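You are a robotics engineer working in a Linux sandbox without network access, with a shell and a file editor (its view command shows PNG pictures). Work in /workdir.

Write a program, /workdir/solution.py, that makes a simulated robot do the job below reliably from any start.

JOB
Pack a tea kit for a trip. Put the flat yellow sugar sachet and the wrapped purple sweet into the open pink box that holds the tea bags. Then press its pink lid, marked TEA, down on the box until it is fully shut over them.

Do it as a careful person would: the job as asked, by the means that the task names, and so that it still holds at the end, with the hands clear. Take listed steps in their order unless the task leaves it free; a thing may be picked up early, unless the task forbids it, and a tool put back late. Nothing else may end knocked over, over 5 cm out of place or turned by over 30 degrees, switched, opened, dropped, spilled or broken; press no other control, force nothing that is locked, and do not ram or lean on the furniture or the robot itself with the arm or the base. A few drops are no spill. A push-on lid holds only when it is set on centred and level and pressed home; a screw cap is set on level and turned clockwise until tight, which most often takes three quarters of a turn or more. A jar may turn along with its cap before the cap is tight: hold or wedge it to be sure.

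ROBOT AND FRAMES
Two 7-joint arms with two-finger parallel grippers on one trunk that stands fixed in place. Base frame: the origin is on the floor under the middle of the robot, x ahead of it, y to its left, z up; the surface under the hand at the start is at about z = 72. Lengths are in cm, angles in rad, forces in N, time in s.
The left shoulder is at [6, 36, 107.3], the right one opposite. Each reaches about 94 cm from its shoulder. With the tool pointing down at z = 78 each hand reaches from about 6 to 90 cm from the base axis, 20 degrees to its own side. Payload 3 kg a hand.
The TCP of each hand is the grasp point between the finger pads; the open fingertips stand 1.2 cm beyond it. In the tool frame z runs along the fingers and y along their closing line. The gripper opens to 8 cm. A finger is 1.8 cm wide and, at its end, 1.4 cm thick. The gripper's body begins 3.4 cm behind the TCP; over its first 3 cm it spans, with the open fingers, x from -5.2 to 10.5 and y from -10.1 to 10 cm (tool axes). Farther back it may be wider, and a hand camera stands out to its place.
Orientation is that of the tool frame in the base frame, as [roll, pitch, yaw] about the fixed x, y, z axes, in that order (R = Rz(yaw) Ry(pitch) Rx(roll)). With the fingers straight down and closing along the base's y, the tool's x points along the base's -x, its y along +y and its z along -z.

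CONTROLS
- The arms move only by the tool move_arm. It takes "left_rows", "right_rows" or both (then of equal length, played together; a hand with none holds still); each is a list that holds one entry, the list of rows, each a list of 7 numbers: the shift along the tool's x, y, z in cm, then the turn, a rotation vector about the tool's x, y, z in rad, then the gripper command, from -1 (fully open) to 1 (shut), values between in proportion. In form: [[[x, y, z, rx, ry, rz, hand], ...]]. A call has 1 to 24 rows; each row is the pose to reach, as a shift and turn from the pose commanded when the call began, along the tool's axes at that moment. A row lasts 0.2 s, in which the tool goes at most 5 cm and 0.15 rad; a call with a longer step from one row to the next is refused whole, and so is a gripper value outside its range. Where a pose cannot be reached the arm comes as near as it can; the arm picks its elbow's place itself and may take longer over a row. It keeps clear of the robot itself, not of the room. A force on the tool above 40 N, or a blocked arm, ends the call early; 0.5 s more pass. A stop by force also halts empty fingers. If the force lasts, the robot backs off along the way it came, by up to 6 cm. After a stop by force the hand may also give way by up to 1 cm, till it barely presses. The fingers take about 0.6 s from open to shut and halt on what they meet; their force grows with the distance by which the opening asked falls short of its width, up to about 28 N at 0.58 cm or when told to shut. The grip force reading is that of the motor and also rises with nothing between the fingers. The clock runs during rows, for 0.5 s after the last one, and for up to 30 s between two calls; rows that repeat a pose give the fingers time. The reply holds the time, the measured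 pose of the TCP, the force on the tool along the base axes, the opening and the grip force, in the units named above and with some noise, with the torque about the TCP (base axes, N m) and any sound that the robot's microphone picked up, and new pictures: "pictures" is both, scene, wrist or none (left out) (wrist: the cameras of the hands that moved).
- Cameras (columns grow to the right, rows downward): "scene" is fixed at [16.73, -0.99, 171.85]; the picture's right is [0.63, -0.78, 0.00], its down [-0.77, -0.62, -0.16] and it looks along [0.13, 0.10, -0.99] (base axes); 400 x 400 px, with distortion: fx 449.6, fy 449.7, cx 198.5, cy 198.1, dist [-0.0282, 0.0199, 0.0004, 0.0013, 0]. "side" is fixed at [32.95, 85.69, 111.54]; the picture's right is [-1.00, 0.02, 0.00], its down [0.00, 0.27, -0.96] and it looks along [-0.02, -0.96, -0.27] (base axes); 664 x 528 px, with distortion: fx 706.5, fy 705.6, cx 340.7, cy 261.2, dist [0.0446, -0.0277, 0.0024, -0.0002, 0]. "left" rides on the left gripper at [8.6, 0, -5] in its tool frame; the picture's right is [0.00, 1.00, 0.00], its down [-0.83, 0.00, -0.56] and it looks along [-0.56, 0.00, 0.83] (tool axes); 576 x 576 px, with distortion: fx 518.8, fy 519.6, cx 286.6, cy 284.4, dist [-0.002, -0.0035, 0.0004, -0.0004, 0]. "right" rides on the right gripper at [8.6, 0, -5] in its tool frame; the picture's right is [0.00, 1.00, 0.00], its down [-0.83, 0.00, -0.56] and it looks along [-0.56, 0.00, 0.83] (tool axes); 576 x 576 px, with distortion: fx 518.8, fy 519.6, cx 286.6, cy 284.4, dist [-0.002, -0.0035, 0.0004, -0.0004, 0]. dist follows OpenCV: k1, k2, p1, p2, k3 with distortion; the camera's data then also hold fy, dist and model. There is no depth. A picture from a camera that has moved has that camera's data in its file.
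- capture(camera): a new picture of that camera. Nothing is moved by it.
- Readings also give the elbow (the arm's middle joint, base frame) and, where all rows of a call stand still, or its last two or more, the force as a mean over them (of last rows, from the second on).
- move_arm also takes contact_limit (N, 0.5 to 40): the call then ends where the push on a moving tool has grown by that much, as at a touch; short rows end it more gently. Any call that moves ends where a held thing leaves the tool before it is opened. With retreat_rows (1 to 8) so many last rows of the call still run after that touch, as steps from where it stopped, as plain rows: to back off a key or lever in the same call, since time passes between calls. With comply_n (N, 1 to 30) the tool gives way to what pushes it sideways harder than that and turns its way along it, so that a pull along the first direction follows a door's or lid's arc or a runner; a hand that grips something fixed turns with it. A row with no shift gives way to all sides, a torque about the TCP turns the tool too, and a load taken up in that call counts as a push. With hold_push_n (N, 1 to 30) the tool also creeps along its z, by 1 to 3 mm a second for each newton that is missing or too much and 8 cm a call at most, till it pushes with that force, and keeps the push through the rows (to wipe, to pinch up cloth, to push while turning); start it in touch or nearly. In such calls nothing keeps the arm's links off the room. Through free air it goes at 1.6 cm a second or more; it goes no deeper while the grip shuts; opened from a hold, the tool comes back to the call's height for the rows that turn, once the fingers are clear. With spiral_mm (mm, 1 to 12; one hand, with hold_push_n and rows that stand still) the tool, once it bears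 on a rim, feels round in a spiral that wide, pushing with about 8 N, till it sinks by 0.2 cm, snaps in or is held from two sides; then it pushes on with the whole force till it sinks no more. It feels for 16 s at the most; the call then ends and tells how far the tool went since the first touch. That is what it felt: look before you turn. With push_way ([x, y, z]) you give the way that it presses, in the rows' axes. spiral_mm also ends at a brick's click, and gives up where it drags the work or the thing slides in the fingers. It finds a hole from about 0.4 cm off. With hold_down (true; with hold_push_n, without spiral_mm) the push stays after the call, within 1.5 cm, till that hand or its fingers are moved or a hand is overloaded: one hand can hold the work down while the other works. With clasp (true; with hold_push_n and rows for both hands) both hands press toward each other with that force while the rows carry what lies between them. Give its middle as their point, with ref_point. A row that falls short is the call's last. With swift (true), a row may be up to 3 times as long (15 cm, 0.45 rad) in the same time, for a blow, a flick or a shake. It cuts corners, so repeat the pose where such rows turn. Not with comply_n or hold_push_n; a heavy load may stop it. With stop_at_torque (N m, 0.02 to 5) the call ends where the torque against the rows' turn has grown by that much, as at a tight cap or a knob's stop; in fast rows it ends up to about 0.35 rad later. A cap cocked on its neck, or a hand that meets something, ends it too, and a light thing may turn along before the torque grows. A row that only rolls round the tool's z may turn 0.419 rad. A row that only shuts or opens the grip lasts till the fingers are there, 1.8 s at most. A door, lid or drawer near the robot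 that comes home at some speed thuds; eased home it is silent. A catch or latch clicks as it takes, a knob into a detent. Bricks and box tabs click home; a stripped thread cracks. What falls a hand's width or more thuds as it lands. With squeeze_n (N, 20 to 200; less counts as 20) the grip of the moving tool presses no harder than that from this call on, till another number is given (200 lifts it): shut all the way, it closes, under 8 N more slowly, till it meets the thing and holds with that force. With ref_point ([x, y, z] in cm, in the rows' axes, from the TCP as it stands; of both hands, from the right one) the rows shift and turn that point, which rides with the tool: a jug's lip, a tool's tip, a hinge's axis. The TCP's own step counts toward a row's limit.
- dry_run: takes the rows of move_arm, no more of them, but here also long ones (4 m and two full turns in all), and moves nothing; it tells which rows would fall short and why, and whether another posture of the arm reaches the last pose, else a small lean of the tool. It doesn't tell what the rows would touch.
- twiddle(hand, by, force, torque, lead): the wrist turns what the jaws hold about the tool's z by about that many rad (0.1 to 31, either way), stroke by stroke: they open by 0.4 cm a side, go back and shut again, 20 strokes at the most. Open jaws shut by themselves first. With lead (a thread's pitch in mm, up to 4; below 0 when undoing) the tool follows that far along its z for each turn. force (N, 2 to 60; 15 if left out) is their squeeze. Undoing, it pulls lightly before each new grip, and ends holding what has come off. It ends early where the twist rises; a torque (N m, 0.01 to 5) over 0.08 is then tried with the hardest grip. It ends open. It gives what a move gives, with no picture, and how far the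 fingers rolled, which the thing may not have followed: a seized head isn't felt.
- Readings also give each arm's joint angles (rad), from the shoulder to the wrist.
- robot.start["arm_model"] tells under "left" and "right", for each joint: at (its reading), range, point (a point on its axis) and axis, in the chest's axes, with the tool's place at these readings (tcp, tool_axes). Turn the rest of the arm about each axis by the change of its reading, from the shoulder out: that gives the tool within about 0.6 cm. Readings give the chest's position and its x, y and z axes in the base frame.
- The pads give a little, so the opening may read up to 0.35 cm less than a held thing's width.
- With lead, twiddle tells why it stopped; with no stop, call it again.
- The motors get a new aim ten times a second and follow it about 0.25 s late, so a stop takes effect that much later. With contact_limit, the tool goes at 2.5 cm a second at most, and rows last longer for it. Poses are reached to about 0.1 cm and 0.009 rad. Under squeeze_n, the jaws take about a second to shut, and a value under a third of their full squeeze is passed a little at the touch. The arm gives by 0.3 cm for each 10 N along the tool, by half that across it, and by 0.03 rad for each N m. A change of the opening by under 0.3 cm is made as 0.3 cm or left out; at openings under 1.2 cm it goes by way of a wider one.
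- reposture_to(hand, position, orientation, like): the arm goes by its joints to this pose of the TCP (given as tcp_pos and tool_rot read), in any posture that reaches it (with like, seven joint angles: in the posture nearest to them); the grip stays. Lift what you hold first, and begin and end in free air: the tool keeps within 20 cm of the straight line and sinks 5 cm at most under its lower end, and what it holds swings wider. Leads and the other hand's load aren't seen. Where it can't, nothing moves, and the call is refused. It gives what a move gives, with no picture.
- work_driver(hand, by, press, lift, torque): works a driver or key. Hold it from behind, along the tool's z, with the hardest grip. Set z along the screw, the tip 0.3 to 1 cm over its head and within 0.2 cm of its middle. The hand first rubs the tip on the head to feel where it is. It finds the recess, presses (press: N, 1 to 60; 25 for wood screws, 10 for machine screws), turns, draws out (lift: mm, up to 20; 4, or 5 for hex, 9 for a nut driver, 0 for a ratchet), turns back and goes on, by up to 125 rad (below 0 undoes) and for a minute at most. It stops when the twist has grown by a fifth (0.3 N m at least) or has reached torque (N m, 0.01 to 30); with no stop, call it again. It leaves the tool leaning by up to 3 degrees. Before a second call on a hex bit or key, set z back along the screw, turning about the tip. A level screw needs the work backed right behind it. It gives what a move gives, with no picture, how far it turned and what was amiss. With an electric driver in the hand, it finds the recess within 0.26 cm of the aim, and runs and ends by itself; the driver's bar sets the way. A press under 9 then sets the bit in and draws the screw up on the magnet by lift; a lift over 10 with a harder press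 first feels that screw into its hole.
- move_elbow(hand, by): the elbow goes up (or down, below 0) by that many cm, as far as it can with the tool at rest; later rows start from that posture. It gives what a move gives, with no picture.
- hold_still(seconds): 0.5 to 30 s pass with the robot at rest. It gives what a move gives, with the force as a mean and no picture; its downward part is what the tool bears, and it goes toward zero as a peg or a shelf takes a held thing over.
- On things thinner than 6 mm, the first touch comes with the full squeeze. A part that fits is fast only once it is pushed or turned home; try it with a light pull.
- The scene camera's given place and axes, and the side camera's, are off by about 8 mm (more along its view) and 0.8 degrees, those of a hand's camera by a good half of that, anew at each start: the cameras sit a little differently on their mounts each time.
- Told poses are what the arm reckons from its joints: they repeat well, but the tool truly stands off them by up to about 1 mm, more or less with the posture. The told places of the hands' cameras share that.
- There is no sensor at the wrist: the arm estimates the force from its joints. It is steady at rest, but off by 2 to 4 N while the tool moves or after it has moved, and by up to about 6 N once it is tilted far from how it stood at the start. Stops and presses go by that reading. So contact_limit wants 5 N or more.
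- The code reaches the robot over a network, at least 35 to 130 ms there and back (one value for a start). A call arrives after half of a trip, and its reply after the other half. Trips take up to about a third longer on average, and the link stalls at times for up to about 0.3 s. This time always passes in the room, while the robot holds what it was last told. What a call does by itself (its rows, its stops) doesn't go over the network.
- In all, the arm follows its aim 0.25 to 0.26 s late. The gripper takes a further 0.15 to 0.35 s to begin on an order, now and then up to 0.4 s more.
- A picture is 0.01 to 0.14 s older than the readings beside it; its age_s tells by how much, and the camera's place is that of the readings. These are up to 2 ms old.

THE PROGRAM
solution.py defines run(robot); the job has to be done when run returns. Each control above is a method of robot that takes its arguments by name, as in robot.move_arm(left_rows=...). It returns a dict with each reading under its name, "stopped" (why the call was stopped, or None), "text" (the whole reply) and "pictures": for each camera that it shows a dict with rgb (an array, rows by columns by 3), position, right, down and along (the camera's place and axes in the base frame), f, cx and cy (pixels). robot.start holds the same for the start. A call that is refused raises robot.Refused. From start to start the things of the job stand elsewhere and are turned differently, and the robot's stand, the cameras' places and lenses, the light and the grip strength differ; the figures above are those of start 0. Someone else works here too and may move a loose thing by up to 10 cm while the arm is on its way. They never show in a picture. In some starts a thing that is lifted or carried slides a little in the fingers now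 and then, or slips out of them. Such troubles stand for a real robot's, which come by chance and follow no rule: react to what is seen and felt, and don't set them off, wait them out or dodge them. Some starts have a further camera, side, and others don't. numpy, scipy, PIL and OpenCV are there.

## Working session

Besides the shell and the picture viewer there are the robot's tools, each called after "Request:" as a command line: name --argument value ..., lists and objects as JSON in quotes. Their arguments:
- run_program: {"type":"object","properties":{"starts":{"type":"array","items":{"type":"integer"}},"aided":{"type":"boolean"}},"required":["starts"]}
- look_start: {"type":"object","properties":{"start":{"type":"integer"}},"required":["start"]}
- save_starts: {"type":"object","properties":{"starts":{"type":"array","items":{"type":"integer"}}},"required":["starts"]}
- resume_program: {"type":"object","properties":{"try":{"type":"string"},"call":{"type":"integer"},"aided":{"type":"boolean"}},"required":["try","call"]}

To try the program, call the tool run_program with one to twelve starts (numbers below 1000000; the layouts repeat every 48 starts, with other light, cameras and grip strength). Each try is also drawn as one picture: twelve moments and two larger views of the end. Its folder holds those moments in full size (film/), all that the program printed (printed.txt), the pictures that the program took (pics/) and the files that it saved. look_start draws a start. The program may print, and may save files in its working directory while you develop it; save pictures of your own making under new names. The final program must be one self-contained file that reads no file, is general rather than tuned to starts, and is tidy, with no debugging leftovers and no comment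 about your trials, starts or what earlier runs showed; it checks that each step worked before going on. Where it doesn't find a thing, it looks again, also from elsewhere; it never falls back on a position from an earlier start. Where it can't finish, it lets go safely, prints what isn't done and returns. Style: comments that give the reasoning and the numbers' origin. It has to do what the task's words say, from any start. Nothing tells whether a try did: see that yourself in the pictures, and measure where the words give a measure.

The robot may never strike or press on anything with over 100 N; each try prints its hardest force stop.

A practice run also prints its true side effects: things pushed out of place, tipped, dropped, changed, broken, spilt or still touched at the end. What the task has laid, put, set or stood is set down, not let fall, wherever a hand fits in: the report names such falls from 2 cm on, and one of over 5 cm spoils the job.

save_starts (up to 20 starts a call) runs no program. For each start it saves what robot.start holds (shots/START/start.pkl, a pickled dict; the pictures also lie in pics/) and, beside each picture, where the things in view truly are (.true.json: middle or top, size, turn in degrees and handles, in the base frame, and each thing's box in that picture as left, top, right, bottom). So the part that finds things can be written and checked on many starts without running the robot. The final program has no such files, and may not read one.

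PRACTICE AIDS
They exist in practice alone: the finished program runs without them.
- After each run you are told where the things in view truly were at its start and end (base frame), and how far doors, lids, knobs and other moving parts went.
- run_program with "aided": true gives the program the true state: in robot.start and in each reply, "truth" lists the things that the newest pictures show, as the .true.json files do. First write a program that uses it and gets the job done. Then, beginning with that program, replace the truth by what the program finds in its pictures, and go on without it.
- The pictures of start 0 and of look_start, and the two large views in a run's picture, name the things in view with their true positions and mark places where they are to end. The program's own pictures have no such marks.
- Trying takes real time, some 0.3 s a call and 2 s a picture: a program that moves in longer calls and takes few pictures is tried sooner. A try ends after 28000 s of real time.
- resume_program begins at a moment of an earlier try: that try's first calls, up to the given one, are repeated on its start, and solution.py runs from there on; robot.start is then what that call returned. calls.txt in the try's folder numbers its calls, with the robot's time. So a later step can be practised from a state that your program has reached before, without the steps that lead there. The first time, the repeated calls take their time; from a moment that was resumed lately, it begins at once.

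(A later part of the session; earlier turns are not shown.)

```bash
cd /workdir && ls && wc -l src/* tools/* && cat src/a_head.py
```

```text
__pycache__
pics
runs
shots
solution.py
src
start0
tmp
tools
   85 src/a_head.py
  297 src/b_vision.py
  135 src/c_arm.py
  234 src/d_job.py
   47 tools/base.py
    6 tools/build.sh
   10 tools/calls.py
   18 tools/col.py
   27 tools/devtail.py
   36 tools/e1.py
   32 tools/e2.py
   37 tools/e3.py
   15 tools/e4.py
   19 tools/e5.py
   33 tools/lib.py
   12 tools/mont.py
   70 tools/shape.py
   25 tools/shape2.py
    7 tools/shape3.py
    9 tools/show.py
   24 tools/summ.py
    6 tools/summ2.py
   17 tools/t_dims.py
   11 tools/t_f.py
   29 tools/t_fit.py
   23 tools/t_hand.py
   11 tools/t_hl.py
   45 tools/t_lid.py
    7 tools/t_rel.py
   14 tools/t_spot.py
   29 tools/x1.py
   28 tools/x2.py
   11 tools/xhead.py
 1409 total
"""Pack the tea kit: sugar sachet and sweet into the open tea box, then shut its lid.

The scene camera only says roughly where things are. Everything that needs
precision is measured with a hand camera, whose mounting error is first
calibrated on the tea box. The lid has about 1 mm of play on the box, so a
held thing and the box are measured in one and the same picture just before
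they meet. Lengths are in cm, angles in rad, forces in N.
"""
from functools import cached_property

import cv2
import numpy as np
from scipy import ndimage
from scipy.spatial.transform import Rotation

SACHET, SWEET, LID, BOX, SHUT_BOX = "sachet", "sweet", "lid", "tea box", "shut box"

TABLE = 72.0            # from the task; each grasp feels for the exact height
RIM = 4.6               # the box's height
LID_HEIGHT = 1.1
SHUT_HEIGHT = 5.0       # the lid's skirt reaches 0.7 down over the rim


# ------------------------------------------------------------------ geometry

def pose(position, rotation):
    result = np.eye(4)
    result[:3, :3], result[:3, 3] = rotation, position
    return result


def upright(x, y, z, yaw):
    return pose([x, y, z], Rotation.from_euler("z", yaw).as_matrix())


def offset(step):
    """The pose for a shift and a rotation vector, six numbers in all."""
    return pose(step[:3], Rotation.from_rotvec(step[3:]).as_matrix())


def step_of(transform):
    return np.r_[transform[:3, 3], Rotation.from_matrix(transform[:3, :3]).as_rotvec()]


def apply(transform, points):
    return points @ transform[:3, :3].T + transform[:3, 3]


def at_height(transform, z):
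    return pose([*transform[:2, 3], z], transform[:3, :3])


def yaw_of(transform):
    return np.arctan2(transform[1, 0], transform[0, 0])


def wrap(angle, period=2 * np.pi):
    return (angle + period / 2) % period - period / 2


def ring(length, width, radius, z, facets=6):
    """A rectangle with rounded corners, level at height z."""
    points = []
    for quarter, (sx, sy) in enumerate(((1, 1), (-1, 1), (-1, -1), (1, -1))):
        for angle in (quarter + np.linspace(0, 1, facets + 1)) * np.pi / 2:
            points.append([sx * (length / 2 - radius) + radius * np.cos(angle),
                           sy * (width / 2 - radius) + radius * np.sin(angle), z])
    return np.array(points)


# Convex outlines, measured in close-up pictures. Each thing's origin is the
# middle of its underside and its x runs along its length.
BOX_RIM = ring(9.2, 6.6, 1.2, RIM - 0.03)
BOX_FOOT = ring(9.2, 6.6, 1.2, 0.6)             # below this the wall curves inward
LID_TOP = ring(10.06, 7.44, 1.5, LID_HEIGHT - 0.1, 4)       # its edge is chamfered
LID_SHAPE = np.vstack([ring(10.06, 7.44, 1.5, 0.0, 4), LID_TOP])
SHAPES = {
    BOX: np.vstack([BOX_FOOT, BOX_RIM]),
    LID: LID_SHAPE,
    SHUT_BOX: np.vstack([BOX_FOOT, LID_SHAPE + [0, 0, SHUT_HEIGHT - LID_HEIGHT]]),
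    SACHET: np.vstack([ring(10.0, 1.8, 0.0, 0.2, 0), ring(10.0, 1.8, 0.0, 0.45, 0)]),
    SWEET: np.vstack([ring(3.6, 2.0, 0.0, 0.55, 0), ring(1.8, 1.6, 0.0, 1.1, 0)]),
}
```

```bash
cd /workdir && cat src/b_vision.py
```

```text
# -------------------------------------------------------------------- vision

def sample(image, pixels, outside=0.0):
    return ndimage.map_coordinates(image.astype(np.float32), [pixels[..., 1], pixels[..., 0]],
                                   order=1, cval=outside)


class Shot:
    """One picture, its camera, and the colour masks drawn from it."""

    def __init__(self, picture, camera=None):
        self.rgb = np.asarray(picture["rgb"], np.float32)
        axes = np.column_stack([picture["right"], picture["down"], picture["along"]])
        told = pose(picture["position"], Rotation.from_matrix(axes).as_matrix())
        self.camera = told if camera is None else camera
        self.focal = np.array([picture["f"], picture.get("fy", picture["f"])], float)
        self.centre = np.array([picture["cx"], picture["cy"]], float)
        self.dist = np.array(picture.get("dist", np.zeros(5)), float)
        self.hidden = np.zeros(self.rgb.shape[:2], bool)        # covered by something in the hand

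    def project(self, points):
        local = (points - self.camera[:3, 3]) @ self.camera[:3, :3]
        depth = np.maximum(local[..., 2], 0.1)
        x, y = (np.clip(local[..., i] / depth, -1.5, 1.5) for i in (0, 1))
        k1, k2, p1, p2, k3 = self.dist
        r2 = x * x + y * y
        scale = 1 + r2 * (k1 + r2 * (k2 + r2 * k3))
        return np.stack([x * scale + 2 * p1 * x * y + p2 * (r2 + 2 * x * x),
                         y * scale + 2 * p2 * x * y + p1 * (r2 + 2 * y * y)], -1) * self.focal + self.centre

    def on_level(self, pixels, z):
        """Where the rays through these pixels meet the level plane at height z."""
        plain = (np.asarray(pixels, float).reshape(-1, 1, 2) - self.centre) / self.focal
        plain = cv2.undistortPoints(plain, np.eye(3), self.dist)[:, 0]
        rays = np.c_[plain, np.ones(len(plain))] @ self.camera[:3, :3].T
        return self.camera[:3, 3] + rays * ((z - self.camera[2, 3]) / np.minimum(rays[:, 2:], -0.05))

    def pixels_per_cm(self, point):
        return self.focal[0] / np.linalg.norm(point - self.camera[:3, 3])

    def holds(self, pixels, border=0):
        size = np.array(self.rgb.shape[1::-1])
        return ((pixels >= border) & (pixels <= size - 1 - border)).all(-1)

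    def region(self, points):
        """The part of the picture that the convex hull of these points covers."""
        mask = np.zeros(self.rgb.shape[:2], np.uint8)
        cv2.fillConvexPoly(mask, cv2.convexHull(self.project(points).round().astype(np.int32)), 1)
        return mask > 0

    @cached_property
    def tones(self):
        """ln(red/green), ln(blue/green), and brightness as a multiple of the table's.

        Ratios do not depend on exposure or shade. The table is the darker part
        of what is not pink, so that part gives its brightness and the camera's
        colour cast; as sheen tints it too, only 70 % of the cast is taken out.
        """
        smooth = cv2.GaussianBlur(self.rgb, (0, 0), 0.8) + 4
        value = smooth.max(2)
        red, blue = np.log(smooth[..., 0] / smooth[..., 1]), np.log(smooth[..., 2] / smooth[..., 1])
        dark = np.percentile(value, 20)
        table = value < 1.25 * dark
        red = red - 0.7 * (np.median(red[table]) - 0.03)
        blue = blue - 0.7 * (np.median(blue[table]) + 0.06)
        return red, blue, value / np.percentile(value[table | (red + blue < 0.11)], 25)

    @cached_property
    def rosy(self):
        """Pink in hue, however dark: shaded walls, but also their mirror image in the table."""
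        red, blue, _ = self.tones
        return (red > 0.06) & (red + blue > 0.11) & (blue > -0.05) & (blue < red + 0.04)

    @cached_property
    def masks(self):
        """Typical (red, blue) tones: pink (0.17, 0.06), purple (0.11, 0.31), yellow
        (0, -1.3); the table (0.04, -0.06), cups (-0.07, 0), the sponge's foam (0.1, -0.6).
        """
        red, blue, light = self.tones
        pink = self.rosy & (light > 1.6)
        purple = (red > 0.0) & (blue > 0.17) & (blue > red + 0.07) & (light > 1.4)
        yellow = (abs(red) < 0.16) & (blue < -0.8) & (light > 1.1)
        return {BOX: pink, LID: pink, SHUT_BOX: pink, SWEET: purple, SACHET: yellow}

    @cached_property
    def pink_solids(self):
        """Pink things as filled areas: labels and the box's inside count too."""
        closed = cv2.morphologyEx(self.masks[BOX].astype(np.uint8), cv2.MORPH_CLOSE, np.ones((5, 5)))
        return ndimage.binary_fill_holes(closed)

    def silhouette(self, name, where, spacing):
        """Points of a shape (its own frame) on its outline in the picture, and outward normals."""
        shape = SHAPES[name]
        pixels = self.project(apply(where, shape))
        first = cv2.convexHull(pixels.astype(np.float32), returnPoints=False)[:, 0]
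        second = np.roll(first, -1)
        sides = pixels[second] - pixels[first]
        lengths = np.linalg.norm(sides, axis=1) + 1e-9
        ends = np.cumsum(lengths)
        along = np.arange(spacing / 2, ends[-1], spacing)
        side = np.searchsorted(ends, along)
        left = ((ends[side] - along) / lengths[side])[:, None]
        normals = np.c_[sides[side, 1], -sides[side, 0]] / lengths[side, None]
        return shape[first[side]] * left + shape[second[side]] * (1 - left), normals

    def edges(self, name, where, reach):
        """Look up to reach pixels across a pink shape's outline for its true edge.

        That is the steepest drop in brightness from something rosy to something
        not pink. Drops are compared as ratios, so the shaded foot of a wall wins
        over a crease higher up. Returns outline points, their normals, the edge
        pixels, and how many points were in view.
        """
        points, normals = self.silhouette(name, where, 5.0)
        pixels = self.project(apply(where, points))
        seen = self.holds(pixels, 8) & (sample(self.hidden, pixels) == 0)
        points, normals, pixels = points[seen], normals[seen], pixels[seen]
        across = np.arange(-reach - 1.5, reach + 1.6, 0.5)

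        def profile(image, shift):
            return sample(image, pixels[:, None] + normals[:, None] * (across + shift)[:, None], np.nan)

        bright = cv2.GaussianBlur(self.rgb[..., 0], (0, 0), 0.7) + 4
        before, after = profile(bright, -1), profile(bright, 1)
        drop = np.nan_to_num(before - after)
        valid = ((np.fmax(profile(self.rosy, -2), profile(self.rosy, -6)) > 0.5) & (drop > 6)
                 & (profile(self.tones[2], -3) > 1.0) & (profile(self.masks[name], 5) < 0.5))
        merit = np.where(valid, drop / np.nan_to_num(before + after, nan=1.0), 0)[:, 3:-3]
        window = merit.argmax(1)[:, None] + np.arange(7)
        weight = np.take_along_axis(drop, window, 1)
        weight = np.maximum(weight - weight.max(1, keepdims=True) / 2, 1e-9)
        found = pixels + normals * ((weight * across[window]).sum(1) / weight.sum(1))[:, None]
        good = merit.any(1)
        return points[good], normals[good], found[good], len(points)


def fit_edges(name, shots, placing, spread, reaches):
    """Adjust some numbers until a shape's outline lies on the edges in the shots.

    placing(numbers, shot) gives the shape's pose; the numbers start at zero and
    are expected within spread of it. Returns them and, for each shot, the share
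    of the outline in view that has an edge within 1.5 pixels.
    """
    spread = np.asarray(spread, float)
    numbers = np.zeros(len(spread))

    def gaps(trial):
        return [((shot.project(apply(placing(trial, shot), points)) - found) * normals).sum(1)
                for shot, (points, normals, found, _) in zip(shots, edges)]

    for reach in reaches:
        edges = [shot.edges(name, placing(numbers, shot), reach) for shot in shots]
        for _ in range(4):
            gap = np.concatenate(gaps(numbers))
            slope = np.column_stack([(np.concatenate(gaps(numbers + nudge)) - gap) / 1e-4
                                     for nudge in 1e-4 * np.eye(len(numbers))])
            # Cauchy weights: edges of other things nearby must not pull.
            weight = 1 / (1 + (gap / max(0.7, reach / 4)) ** 2)
            numbers = numbers - np.linalg.solve(slope.T @ (slope * weight[:, None]) + np.diag(spread ** -2),
                                                slope.T @ (gap * weight) + numbers / spread ** 2)
    return numbers, [(abs(gap) < 1.5).sum() / max(edge[3], 30) for gap, edge in zip(gaps(numbers), edges)]


# How far a pose may give in a fit: x, y, z, then turns about them. A thing on
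# the table is level, but the arm's told pose is off by up to 1 mm.
STANDING = (2, 2, 0.02, 0.001, 0.001, 0.5)
ROUGHLY_STANDING = (2, 2, 0.15, 0.002, 0.002, 0.5)
IN_HAND = (1, 0.1, 0.2, 0.01, 0.1, 0.02)


def fit(name, shot, guess, spread=STANDING, reaches=(24, 12, 6, 3, 2)):
    numbers, (support,) = fit_edges(name, [shot], lambda step, _: guess @ offset(step), spread, reaches)
    return guess @ offset(numbers), support


def best_match(name, shot, seed):
    """The place and turn near seed at which a pink shape best bounds a pink area."""
    solid = shot.pink_solids.astype(np.float32)
    scale = shot.pixels_per_cm(seed)
    grid = np.arange(-3, 3.1, 0.3)
    shifts = np.array([[x, y, 0] for x in grid for y in grid])
    best = (-np.inf, None)
    for yaw in np.radians(np.arange(0, 180, 7.5)):
        where = upright(seed[0], seed[1], TABLE, yaw)
        points, normals = shot.silhouette(name, where, 0.8 * scale)
        pixels = shot.project(apply(where, points) + shifts[:, None])
        across = normals * max(0.3 * scale, 1.5)
        score = (sample(solid, pixels - across, 0.5) - sample(solid, pixels + across, 0.5)).mean(1)
        if score.max() > best[0]:
            best = (score.max(), upright(*(where[:3, 3] + shifts[score.argmax()]), yaw))
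    return best


def spot_pink(name, shot):
    """Poses that the open box or the loose lid may have, the likeliest first."""
    depth = cv2.distanceTransform(np.pad(shot.pink_solids, 1).astype(np.uint8), cv2.DIST_L2, 5)[1:-1, 1:-1]
    found = []
    for _ in range(6):
        row, column = np.unravel_index(depth.argmax(), depth.shape)
        seed = shot.on_level([column, row], TABLE + (0.5 if name == LID else RIM / 2))[0]
        scale = shot.pixels_per_cm(seed)
        if depth[row, column] < 1.2 * scale:
            break
        score, where = best_match(name, shot, seed)
        cv2.circle(depth, (int(column), int(row)), int(4 * scale), 0, -1)
        depth[shot.region(apply(where, SHAPES[name]))] = 0
        # A lid is pink but for its label (7 % of it); the box shows its tea bags.
        top = shot.region(apply(where, LID_TOP if name == LID else BOX_RIM))
        hollow = (top & ~shot.masks[name]).sum() / max(top.sum(), 1)
        if score > 0.3 and (hollow > 0.22) == (name == BOX):
            rival = best_match(SHUT_BOX, shot, seed)[0] if name == LID else 0.0
            found.append((score - max(rival - score, 0.0) * 3, where))
    return [where for _, where in sorted(found, key=lambda entry: -entry[0])]


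def spot_small(name, shot, base=TABLE):
    """Poses that the sachet or the sweet may have, the best match in size first."""
    length, width, area, height = (10.0, 1.8, 17.0, 0.35) if name == SACHET else (3.6, 2.0, 6.0, 0.6)
    mask = cv2.morphologyEx(shot.masks[name].astype(np.uint8), cv2.MORPH_CLOSE, np.ones((3, 3)))
    found = []
    for contour in cv2.findContours(mask, cv2.RETR_EXTERNAL, cv2.CHAIN_APPROX_NONE)[0]:
        if len(contour) < 12:
            continue
        outline = shot.on_level(contour[:, 0], base + height)[:, :2].astype(np.float32)
        moments = cv2.moments(outline)
        if not 0.2 * area < moments["m00"] < 2.0 * area or on_label(shot, contour[:, 0]):
            continue
        yaw = 0.5 * np.arctan2(2 * moments["mu11"], moments["mu20"] - moments["mu02"])
        axes = np.array([[np.cos(yaw), np.sin(yaw)], [-np.sin(yaw), np.cos(yaw)]])
        low, high = (outline @ axes.T).min(0), (outline @ axes.T).max(0)
        misfit = abs(np.log((high - low) / [length, width])).sum()
        if misfit < 1.2:
            found.append((misfit, upright(*((low + high) / 2 @ axes), base, yaw)))
    return [where for _, where in sorted(found, key=lambda entry: entry[0])]


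def on_label(shot, contour):
    """The labels' print is purple too, but unlike the sweet it has white all round it."""
    middle = contour.mean(0)
    around = middle + (contour - middle) * 1.3
    return np.median(sample(shot.tones[2], around)) > 1.2 * np.median(sample(shot.tones[2], contour.astype(float))) + 0.8


def spot(name, shot):
    return spot_pink(name, shot) if name in (BOX, LID) else spot_small(name, shot)


def apart(first, second):
    return np.linalg.norm(first[:2, 3] - second[:2, 3])


def measure(name, shot, guess):
    """The pose of the thing on the table that a hand camera shows nearest to guess, or None."""
    found = spot(name, shot)
    if name in (BOX, LID):
        # The shut sugar box has the same lid, but 4 cm higher up it looks too big to fit.
        found = [where for where, support in (fit(name, shot, where, ROUGHLY_STANDING) for where in found) if support > 0.6]
    if not found:
        return None
    best = min(found, key=lambda where: apart(where, guess))
    return upright(*best[:2, 3], TABLE, yaw_of(guess) + wrap(yaw_of(best) - yaw_of(guess), np.pi))


def between_fingers(name, shot, hand, depth):
    """The pose, in the hand's frame, of the sachet or the sweet that it holds; None if it is gone.

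    Only the end toward the camera is in clear view. It is 1.9 wide on both,
    so it looks too narrow if the thing lies farther down than the given depth.
    """
    half_length, height = (5.0, 0.3) if name == SACHET else (1.8, 0.55)
    parts, _ = ndimage.label(ndimage.binary_closing(shot.masks[name], iterations=2))
    gap = shot.region(apply(hand, ring(2.0, 1.0, 0.0, height - depth, 0) + [0.5, 0, 0]))
    counts = np.bincount(parts[gap], minlength=2)[1:]
    if counts.max() < 0.25 * gap.sum():
        return None
    rows, columns = np.nonzero(parts == counts.argmax() + 1)
    points = apply(np.linalg.inv(hand), shot.on_level(np.c_[columns, rows], hand[2, 3] - depth + height))
    farthest = np.percentile(points[:, 0], 99.9)
    across = np.percentile(points[points[:, 0] > farthest - 0.8, 1], [0.1, 99.9])
    scale = 1.9 / max(across[1] - across[0], 0.1)
    print("   held", name, round(farthest, 2), across.round(2), round(scale, 3))  #DBG
    if not 0.75 < scale < 1.35:
        return None
    yaw = np.arctan2(across.mean(), farthest) if name == SACHET else 0.0
    return upright(0, 0, -depth, yaw) @ upright(farthest - half_length, 0, 0, 0)


def lies_inside(name, shot, box):
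    """Whether a thing shows within the box's opening and nowhere covers its rim."""
    opening = shot.region(apply(box, ring(8.6, 6.0, 0.9, RIM)))
    rim = shot.region(apply(box, ring(9.4, 6.8, 1.3, RIM))) & ~shot.region(apply(box, ring(8.9, 6.3, 1.05, RIM)))
    pixel_area = shot.pixels_per_cm(box[:3, 3] + [0, 0, RIM]) ** -2
    within, over = ((shot.masks[name] & part).sum() * pixel_area for part in (opening, rim))
    print("   inside", name, round(within, 2), round(over, 3))  #DBG
    return within > (4.0 if name == SACHET else 1.0) and over < 0.05
```

```bash
cd /workdir && cat src/c_arm.py src/d_job.py
```

```text
# ---------------------------------------------------------------------- arms

FINGERS_DOWN = np.diag([1.0, -1.0, -1.0, 1.0])      # turns an upright frame into the tool's
FINGERTIP = 1.2                 # beyond the TCP
WIDE_OPEN = 8.0
CRUISE = TABLE + 14.0           # an empty hand passes 5 cm over the cups
# The TCP's level distance from the shoulder, fingers down: the elbow meets its
# stop at 29 and the arm is stretched out at 79.
NEAREST, FARTHEST = 31.0, 77.0
TOUCH = 6.0                     # the force reading is off by up to 4 N in motion


class Setback(Exception):
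    """A step did not work out; the job looks again and repeats it."""


class Arm:
    """One arm. Its poses are upright frames at the TCP, with x toward the hand camera."""

    def __init__(self, robot, side):
        self.robot, self.side, self.reply = robot, side, robot.start
        self.sign = 1.0 if side == "left" else -1.0
        self.shoulder = np.array([6.0, 36.0 * self.sign])
        self.opening = WIDE_OPEN
        # The camera's pose on the hand. Its told place and the hand's differ by
        # up to 2 mm as the wrist turns, so it is read once and then calibrated.
        self.mount = np.linalg.inv(self.at) @ Shot(robot.start["pictures"][side]).camera
        self.calibrated = False

    def reading(self, name):
        return np.asarray(self.reply[f"{self.side}_{name}"], float)

    @property
    def at(self):
        turn = Rotation.from_euler("xyz", self.reading("tool_rot"))
        return pose(self.reading("tcp_pos"), turn.as_matrix()) @ FINGERS_DOWN

    def polar(self, where):
        """Distance and heading from the shoulder, height, and the wrist's twist.

        The twist counts from the middle of the last joint's range of +-2.87.
        """
        away = where[:2, 3] - self.shoulder
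        heading = np.arctan2(away[1], away[0])
        twist = wrap(yaw_of(where) - np.pi - heading + self.sign * np.pi / 4)
        return np.array([np.linalg.norm(away), heading, where[2, 3], twist])

    def from_polar(self, distance, heading, z, twist):
        x, y = self.shoulder + distance * np.array([np.cos(heading), np.sin(heading)])
        return upright(x, y, z, twist + np.pi + heading - self.sign * np.pi / 4)

    def room(self, where):
        """How far a place lies inside the ring that this arm works well in."""
        distance = self.polar(where)[0]
        return min(distance - NEAREST, FARTHEST - distance)

    def easier_way(self, where):
        """All the things look the same after half a turn: pick the way that twists the wrist less."""
        return where if abs(self.polar(where)[3]) <= np.pi / 2 else where @ upright(0, 0, 0, np.pi)

    def above(self, where, z, back=0.0):
        """A pose over a place, turned like it, drawn back toward the camera's side, within the ring."""
        goal = self.easier_way(upright(*where[:2, 3], z, yaw_of(where))) @ upright(back, 0, 0, 0)
        distance, heading, _, twist = self.polar(goal)
        return self.from_polar(np.clip(distance, NEAREST, FARTHEST), heading, z, twist)

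    def follow(self, path, **options):
        """Pass through these poses, one a row. Returns why the robot stopped early, or None."""
        grip = float(np.clip(1 - 2 * self.opening / WIDE_OPEN, -1, 1))
        for first in range(0, len(path), 24):
            to_tool = np.linalg.inv(self.at @ FINGERS_DOWN)
            rows = [[*map(float, step_of(to_tool @ where @ FINGERS_DOWN)), grip]
                    for where in path[first:first + 24]]
            self.reply = self.robot.move_arm(**{f"{self.side}_rows": [rows]}, **options)
            if self.reply["stopped"]:
                return self.reply["stopped"]
        return None

    def line(self, goal, step=3.0):
        start = self.at
        change = step_of(np.linalg.inv(start) @ goal)
        count = int(max(np.linalg.norm(change[:3]) / step, np.linalg.norm(change[3:]) / 0.12)) + 1
        return [start @ offset(change * (k + 1) / count) for k in range(count)]

    def move(self, goal, step=3.0, **options):
        stopped = self.follow(self.line(goal, step), **options)
        if stopped:
            raise Setback(f"the {self.side} arm was stopped: {stopped}")

    def settle(self, goal, within=0.04):
        """Friction leaves the arm up to 1 mm off after each move, so it corrects until it is there."""
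        for _ in range(6):
            if abs(step_of(np.linalg.inv(self.at) @ goal) * [1, 1, 0.5, 6, 6, 6]).max() < within:
                return
            self.move(goal)

    def feel(self, goal, step=0.1, force=TOUCH):
        """Creep toward goal; tells whether a touch ended that."""
        return self.follow(self.line(goal, step), contact_limit=force) is not None

    def rise_to(self, z, step=3.0):
        self.move(at_height(self.at, z), step)

    def travel(self, goal, height=CRUISE):
        """Up, across and down. The way across swings round the shoulder, so it stays in the ring."""
        if self.at[2, 3] < height - 0.5:
            self.rise_to(height)
        start, end = self.polar(self.at), self.polar(goal)
        end[2] = max(end[2], height)
        change = end - start
        length = np.linalg.norm([change[0], change[1] * max(start[0], end[0]), change[2]])
        count = int(max(length / 4.0, abs(change[1] + change[3]) / 0.12)) + 1
        stopped = self.follow([self.from_polar(*(start + change * (k + 1) / count)) for k in range(count)])
        if stopped:
            raise Setback(f"the {self.side} arm was stopped: {stopped}")
        if abs(step_of(np.linalg.inv(self.at) @ goal) / [1, 1, 1, 0.1, 0.1, 0.1]).max() > 0.3:
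            self.move(goal)

    def park(self):
        """Out to the arm's own side and high: clear of the other arm and of the scene camera's view."""
        goal = self.from_polar(42.0, 0.6 * self.sign, TABLE + 30.0, self.sign * np.pi / 4)
        if np.linalg.norm(goal[:3, 3] - self.at[:3, 3]) > 1.0:
            self.travel(goal, goal[2, 3])

    def grip(self, opening, **options):
        self.opening = opening
        self.move(self.at, **options)
        return float(self.reading("grip_width"))

    def look(self):
        """A picture from the hand camera. The row at rest keeps it from being older than the pose."""
        self.move(self.at, pictures="wrist")
        return Shot(self.reply["pictures"][self.side], self.at @ self.mount)


# ----------------------------------------------------------------------- job

LOOKOUT = TABLE + 23.0          # the hand camera sees 13 cm to each side from here
HOVER = TABLE + 10.0            # fingertips 1.8 over the cups
CARRY = TABLE + 8.0             # for the underside of a carried thing: 1 cm over the cups
TRIES = 6

OPEN_FOR = {SACHET: 3.5, SWEET: 4.0, LID: WIDE_OPEN}
OFF_TABLE = {SACHET: 0.12, SWEET: 0.12, LID: 0.3}       # the fingertips' height in a grasp
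SACHET_PINCH = 1.3              # holds the soft, 1.7 wide sachet with under 2 N; more would crush it

# Where things go, in the box's frame. The sachet only fits along a diagonal;
# the sweet goes on the tea bags beside it, with the fingers clear of the walls.
SACHET_ANGLE = np.radians(30)
SWEET_PLACE = (-1.45, 0.85, np.radians(62))
SET_DOWN = {SACHET: TABLE + 2.9, SWEET: TABLE + 3.4}    # tea bags reach up to 2.8, the sachet to 3.5


class Job:
    def __init__(self, robot):
        self.robot = robot
        self.arms = [Arm(robot, "left"), Arm(robot, "right")]
        self.arm = None             # the one at work; the other is parked
        self.places = {}            # where each thing was last seen
        self.held = None            # the pose of the held thing in the hand's frame

    def use(self, arm):
        for other in self.arms:
            if other is not arm:
                other.park()
        self.arm = arm

    def arm_for(self, where):
        """The arm that reaches this place and the box with most ease, else the one nearer its own."""
        def merit(arm):
            both = min(arm.room(where), arm.room(self.places.get(BOX, where)))
            return min(both, 6.0) + 2.0 * (arm is self.arm) if both > 0 else arm.room(where) - 100.0
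        return max(self.arms, key=merit)

    # ------------------------------------------------------------ looking

    def guesses(self, name):
        """Places worth a close look: the last known, the scene camera's, then a hand camera's sweep."""
        if name in self.places:
            yield self.places[name]
        self.use(None)
        scene = Shot(self.robot.capture(camera="scene")["pictures"]["scene"])
        for other in {SACHET, SWEET, LID} - {name} - set(self.places):
            for where in spot(other, scene)[:1]:
                self.places[other] = where
        yield from spot(name, scene)[:3]
        for arm in self.arms:
            for distance, heading in ((36, 0.2), (40, 0.7), (45, 1.1), (62, 0.7), (60, 0.25)):
                self.use(arm)
                arm.travel(arm.from_polar(distance, -heading * arm.sign, TABLE + 32.0, arm.sign * np.pi / 4))
                yield from spot(name, arm.look())[:2]

    def find(self, name, arm=None):
        """Returns a picture from over the thing, in which it has been recognised and measured."""
        for where in self.guesses(name):
            for _ in range(3):
                self.use(arm or self.arm_for(where))
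                self.arm.travel(self.arm.above(where, LOOKOUT, 2.0))
                shot = self.arm.look()
                guess, where = where, measure(name, shot, where)
                print("  look", name, self.arm.side, guess[:2, 3].round(2), None if where is None else (where[:2, 3].round(2), np.degrees(yaw_of(where)).round(1)))  #DBG
                if where is None:
                    break
                if apart(where, guess) < 3.0:       # else it may be cut off by the picture's border
                    self.places[name] = where
                    return shot
        raise Setback(f"the {name} is nowhere to be seen")

    def calibrate(self, arm):
        """Find the hand camera's mounting error from views of the box all round the wrist's range."""
        self.find(BOX, arm)
        box, shots = self.places[BOX], []
        for twist, z, shift in ((-1.3, 14, (3, -3)), (-0.4, 10, (0, 0)), (0.5, 20, (5, 1)), (1.4, 11, (1, 2))):
            distance, heading = arm.polar(box)[:2]
            view = arm.from_polar(distance, heading, TABLE + z, twist) @ upright(*shift, 0, 0)
            distance, heading, _, twist = arm.polar(view)
            arm.travel(arm.from_polar(np.clip(distance, NEAREST, FARTHEST), heading, TABLE + z, twist), HOVER)
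            shots.append(arm.look())

        def placing(numbers, shot):
            shift = shot.camera @ np.linalg.inv(shot.camera @ offset(numbers[3:]))
            return shift @ box @ upright(numbers[0], numbers[1], 0, numbers[2])

        # The task gives about 0.5 cm and 0.01 rad for the mounting error.
        numbers, support = fit_edges(BOX, shots, placing, [2, 2, 0.3] + [0.5] * 3 + [0.01] * 3,
                                     (45, 30, 15, 6, 3, 2))
        print("  calib", arm.side, numbers.round(3), np.round(support, 2))  #DBG
        if min(support) < 0.5:
            raise Setback("the views of the box do not agree")
        arm.mount, arm.calibrated = arm.mount @ offset(numbers[3:]), True
        print('  mount', arm.side, step_of(arm.mount).round(5).tolist())  #DBG
        self.places[BOX] = box @ upright(numbers[0], numbers[1], 0, numbers[2])

    def look_again(self, name):
        """Measure a thing from where the hand is; someone may have moved it."""
        before = self.places[name]
        where = measure(name, self.arm.look(), before)
        print("  again", name, None if where is None else step_of(np.linalg.inv(before) @ where)[[0, 1, 5]].round(3))  #DBG
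        if where is not None:
            self.places[name] = where
        if where is None or apart(where, before) > 1.5 or abs(wrap(yaw_of(where) - yaw_of(before))) > 0.3:
            raise Setback(f"the {name} is no longer where it was")
        return where

    def check_hold(self, name):
        """A picture in which the held thing is measured anew, as it may slide in the fingers."""
        shot, hand = self.arm.look(), self.arm.at
        if name == LID:
            where, support = fit(LID, shot, hand @ self.held, (1, 0.1, 0.2, 0.01, 0.1, 0.02), (40, 20, 8, 3, 2))
            gripped = abs(self.arm.reading("grip_width") - 7.35) < 0.3
            self.held = np.linalg.inv(hand) @ where if gripped and support > 0.3 else None
            print("   held lid", step_of(np.linalg.inv(hand) @ where).round(3), round(support, 2))  #DBG
        else:
            self.held = between_fingers(name, shot, hand, -self.held[2, 3])
        if self.held is None:
            raise Setback(f"the {name} is not in the fingers")
        shot.hidden = ndimage.binary_dilation(shot.region(apply(hand @ self.held, SHAPES[name])), iterations=10)
        return shot

    # ------------------------------------------------------------ handling

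    def pick(self, name):
        self.find(name)
        arm = self.arm_for(self.places[name])
        if not arm.calibrated:
            self.calibrate(arm)
        if arm is not self.arm or apart(arm.at, self.places[name]) > 4.0:
            self.find(name, arm)
        where = self.places[name] = arm.easier_way(self.places[name])
        arm.opening = OPEN_FOR[name]
        arm.travel(at_height(where, HOVER), HOVER)
        where = self.look_again(name)
        arm.move(at_height(where, TABLE + 5.0), 1.0, contact_limit=TOUCH)
        where = self.look_again(name)
        arm.move(at_height(where, TABLE + 3.0), 1.0, contact_limit=TOUCH)
        arm.settle(at_height(where, TABLE + 3.0), 0.1)
        arm.move(at_height(where, TABLE + FINGERTIP + 0.4), 0.4, contact_limit=TOUCH)
        touched = arm.feel(at_height(where, TABLE + FINGERTIP - 0.5))
        floor = arm.at[2, 3] - FINGERTIP
        print("  floor", touched, floor.round(2))  #DBG
        if not touched or floor > TABLE + 0.3:
            raise Setback(f"the fingers do not reach the table beside the {name}")
        grasp = at_height(where, floor + FINGERTIP + OFF_TABLE[name])
        arm.move(grasp)
        arm.settle(grasp, 0.06 if name == LID else 0.1)
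        width = arm.grip(SACHET_PINCH if name == SACHET else 0.0, squeeze_n=20)
        print("  grip", width, arm.reading("gripper_force"), arm.at[:3, 3].round(2))  #DBG
        self.held = upright(0, 0, floor - arm.at[2, 3], 0)
        self.check_hold(name)
        arm.rise_to(arm.at[2, 3] + 1.0, 0.5)

    def bring(self, name, place, z):
        """Carry the held thing to height z over a place given in the box's frame."""
        arm = self.arm
        goal = at_height(self.places[BOX] @ place, CARRY) @ np.linalg.inv(self.held)
        if abs(arm.polar(goal)[3]) > np.pi / 2:
            place = place @ upright(0, 0, 0, np.pi)
            goal = at_height(self.places[BOX] @ place, CARRY) @ np.linalg.inv(self.held)
        arm.travel(goal, goal[2, 3])
        for height in (CARRY, z):
            self.check_box(self.check_hold(name))
            arm.move(at_height(self.places[BOX] @ place, z) @ np.linalg.inv(self.held), 1.0, contact_limit=TOUCH)
        return place

    def check_box(self, shot):
        """Measure the box in a picture that also shows the held thing, so their errors cancel."""
        before = self.places[BOX]
        where, support = fit(BOX, shot, before)
        print("   box", step_of(np.linalg.inv(before) @ where).round(3), round(support, 2))  #DBG
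        if support < 0.5:
            raise Setback("the box is no longer where it was")
        self.places[BOX] = upright(*where[:2, 3], TABLE, yaw_of(where))

    def pack(self, name):
        self.pick(name)
        arm = self.arm
        place = upright(0, 0, 0, SACHET_ANGLE) if name == SACHET else upright(*SWEET_PLACE[:2], 0, SWEET_PLACE[2])
        place = self.bring(name, place, TABLE + RIM + 1.0)
        aim = self.places[BOX] @ place
        arm.settle(at_height(aim, TABLE + RIM + 1.0) @ np.linalg.inv(self.held), 0.06)
        touched = arm.feel(at_height(aim, SET_DOWN[name]) @ np.linalg.inv(self.held), 0.25)
        print("  down", touched, arm.at[:3, 3].round(2), arm.reading("ft_force"))  #DBG
        arm.grip(arm.reading("grip_width") + 0.7)
        self.held = None
        arm.rise_to(TABLE + RIM + 3.0, 1.0)
        arm.travel(arm.above(self.places[BOX], TABLE + 15.0, -1.0))
        shot = arm.look()
        self.check_box(shot)
        if not lies_inside(name, shot, self.places[BOX]):
            raise Setback(f"the {name} does not lie inside the box")

    def shut(self):
        self.pick(LID)
        arm = self.arm
        place = self.bring(LID, np.eye(4), TABLE + RIM + 0.5)
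        aim = self.places[BOX] @ place
        arm.settle(at_height(aim, TABLE + RIM + 0.3) @ np.linalg.inv(self.held))
        self.check_box(self.check_hold(LID))
        aim = self.places[BOX] @ place
        arm.settle(at_height(aim, TABLE + RIM + 0.3) @ np.linalg.inv(self.held))
        seat = at_height(aim, TABLE + SHUT_HEIGHT - LID_HEIGHT - 0.8) @ np.linalg.inv(self.held)
        touched = arm.feel(seat)
        print("  seat", touched, (arm.at @ self.held)[:3, 3].round(2), arm.reading("ft_force"))  #DBG
        self.check_box(self.check_hold(LID))
        touched = arm.feel(seat, 0.1, 18)
        print("  press", touched, (arm.at @ self.held)[:3, 3].round(2), arm.reading("ft_force"), "snap" in arm.reply["text"])  #DBG
        self.check_box(self.check_hold(LID))
        arm.grip(WIDE_OPEN)
        self.held = None
        arm.rise_to(HOVER, 1.0)
        arm.look()

    def insist(self, step, *arguments):
        for _ in range(TRIES):
            try:
                step(*arguments)
                return True
            except Setback as why:
                print(f"Setback: {why}.")
                self.arm.look()  #DBG
                if self.held is not None: return False  #DBG
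                self.arm.rise_to(max(CRUISE, self.arm.at[2, 3]), 1.0)
        return False


def run(robot):
    job = Job(robot)
    job.insist(job.find, BOX) and job.insist(job.pack, SACHET) and job.insist(job.pack, SWEET) and job.insist(job.shut)
    job.use(None)
```

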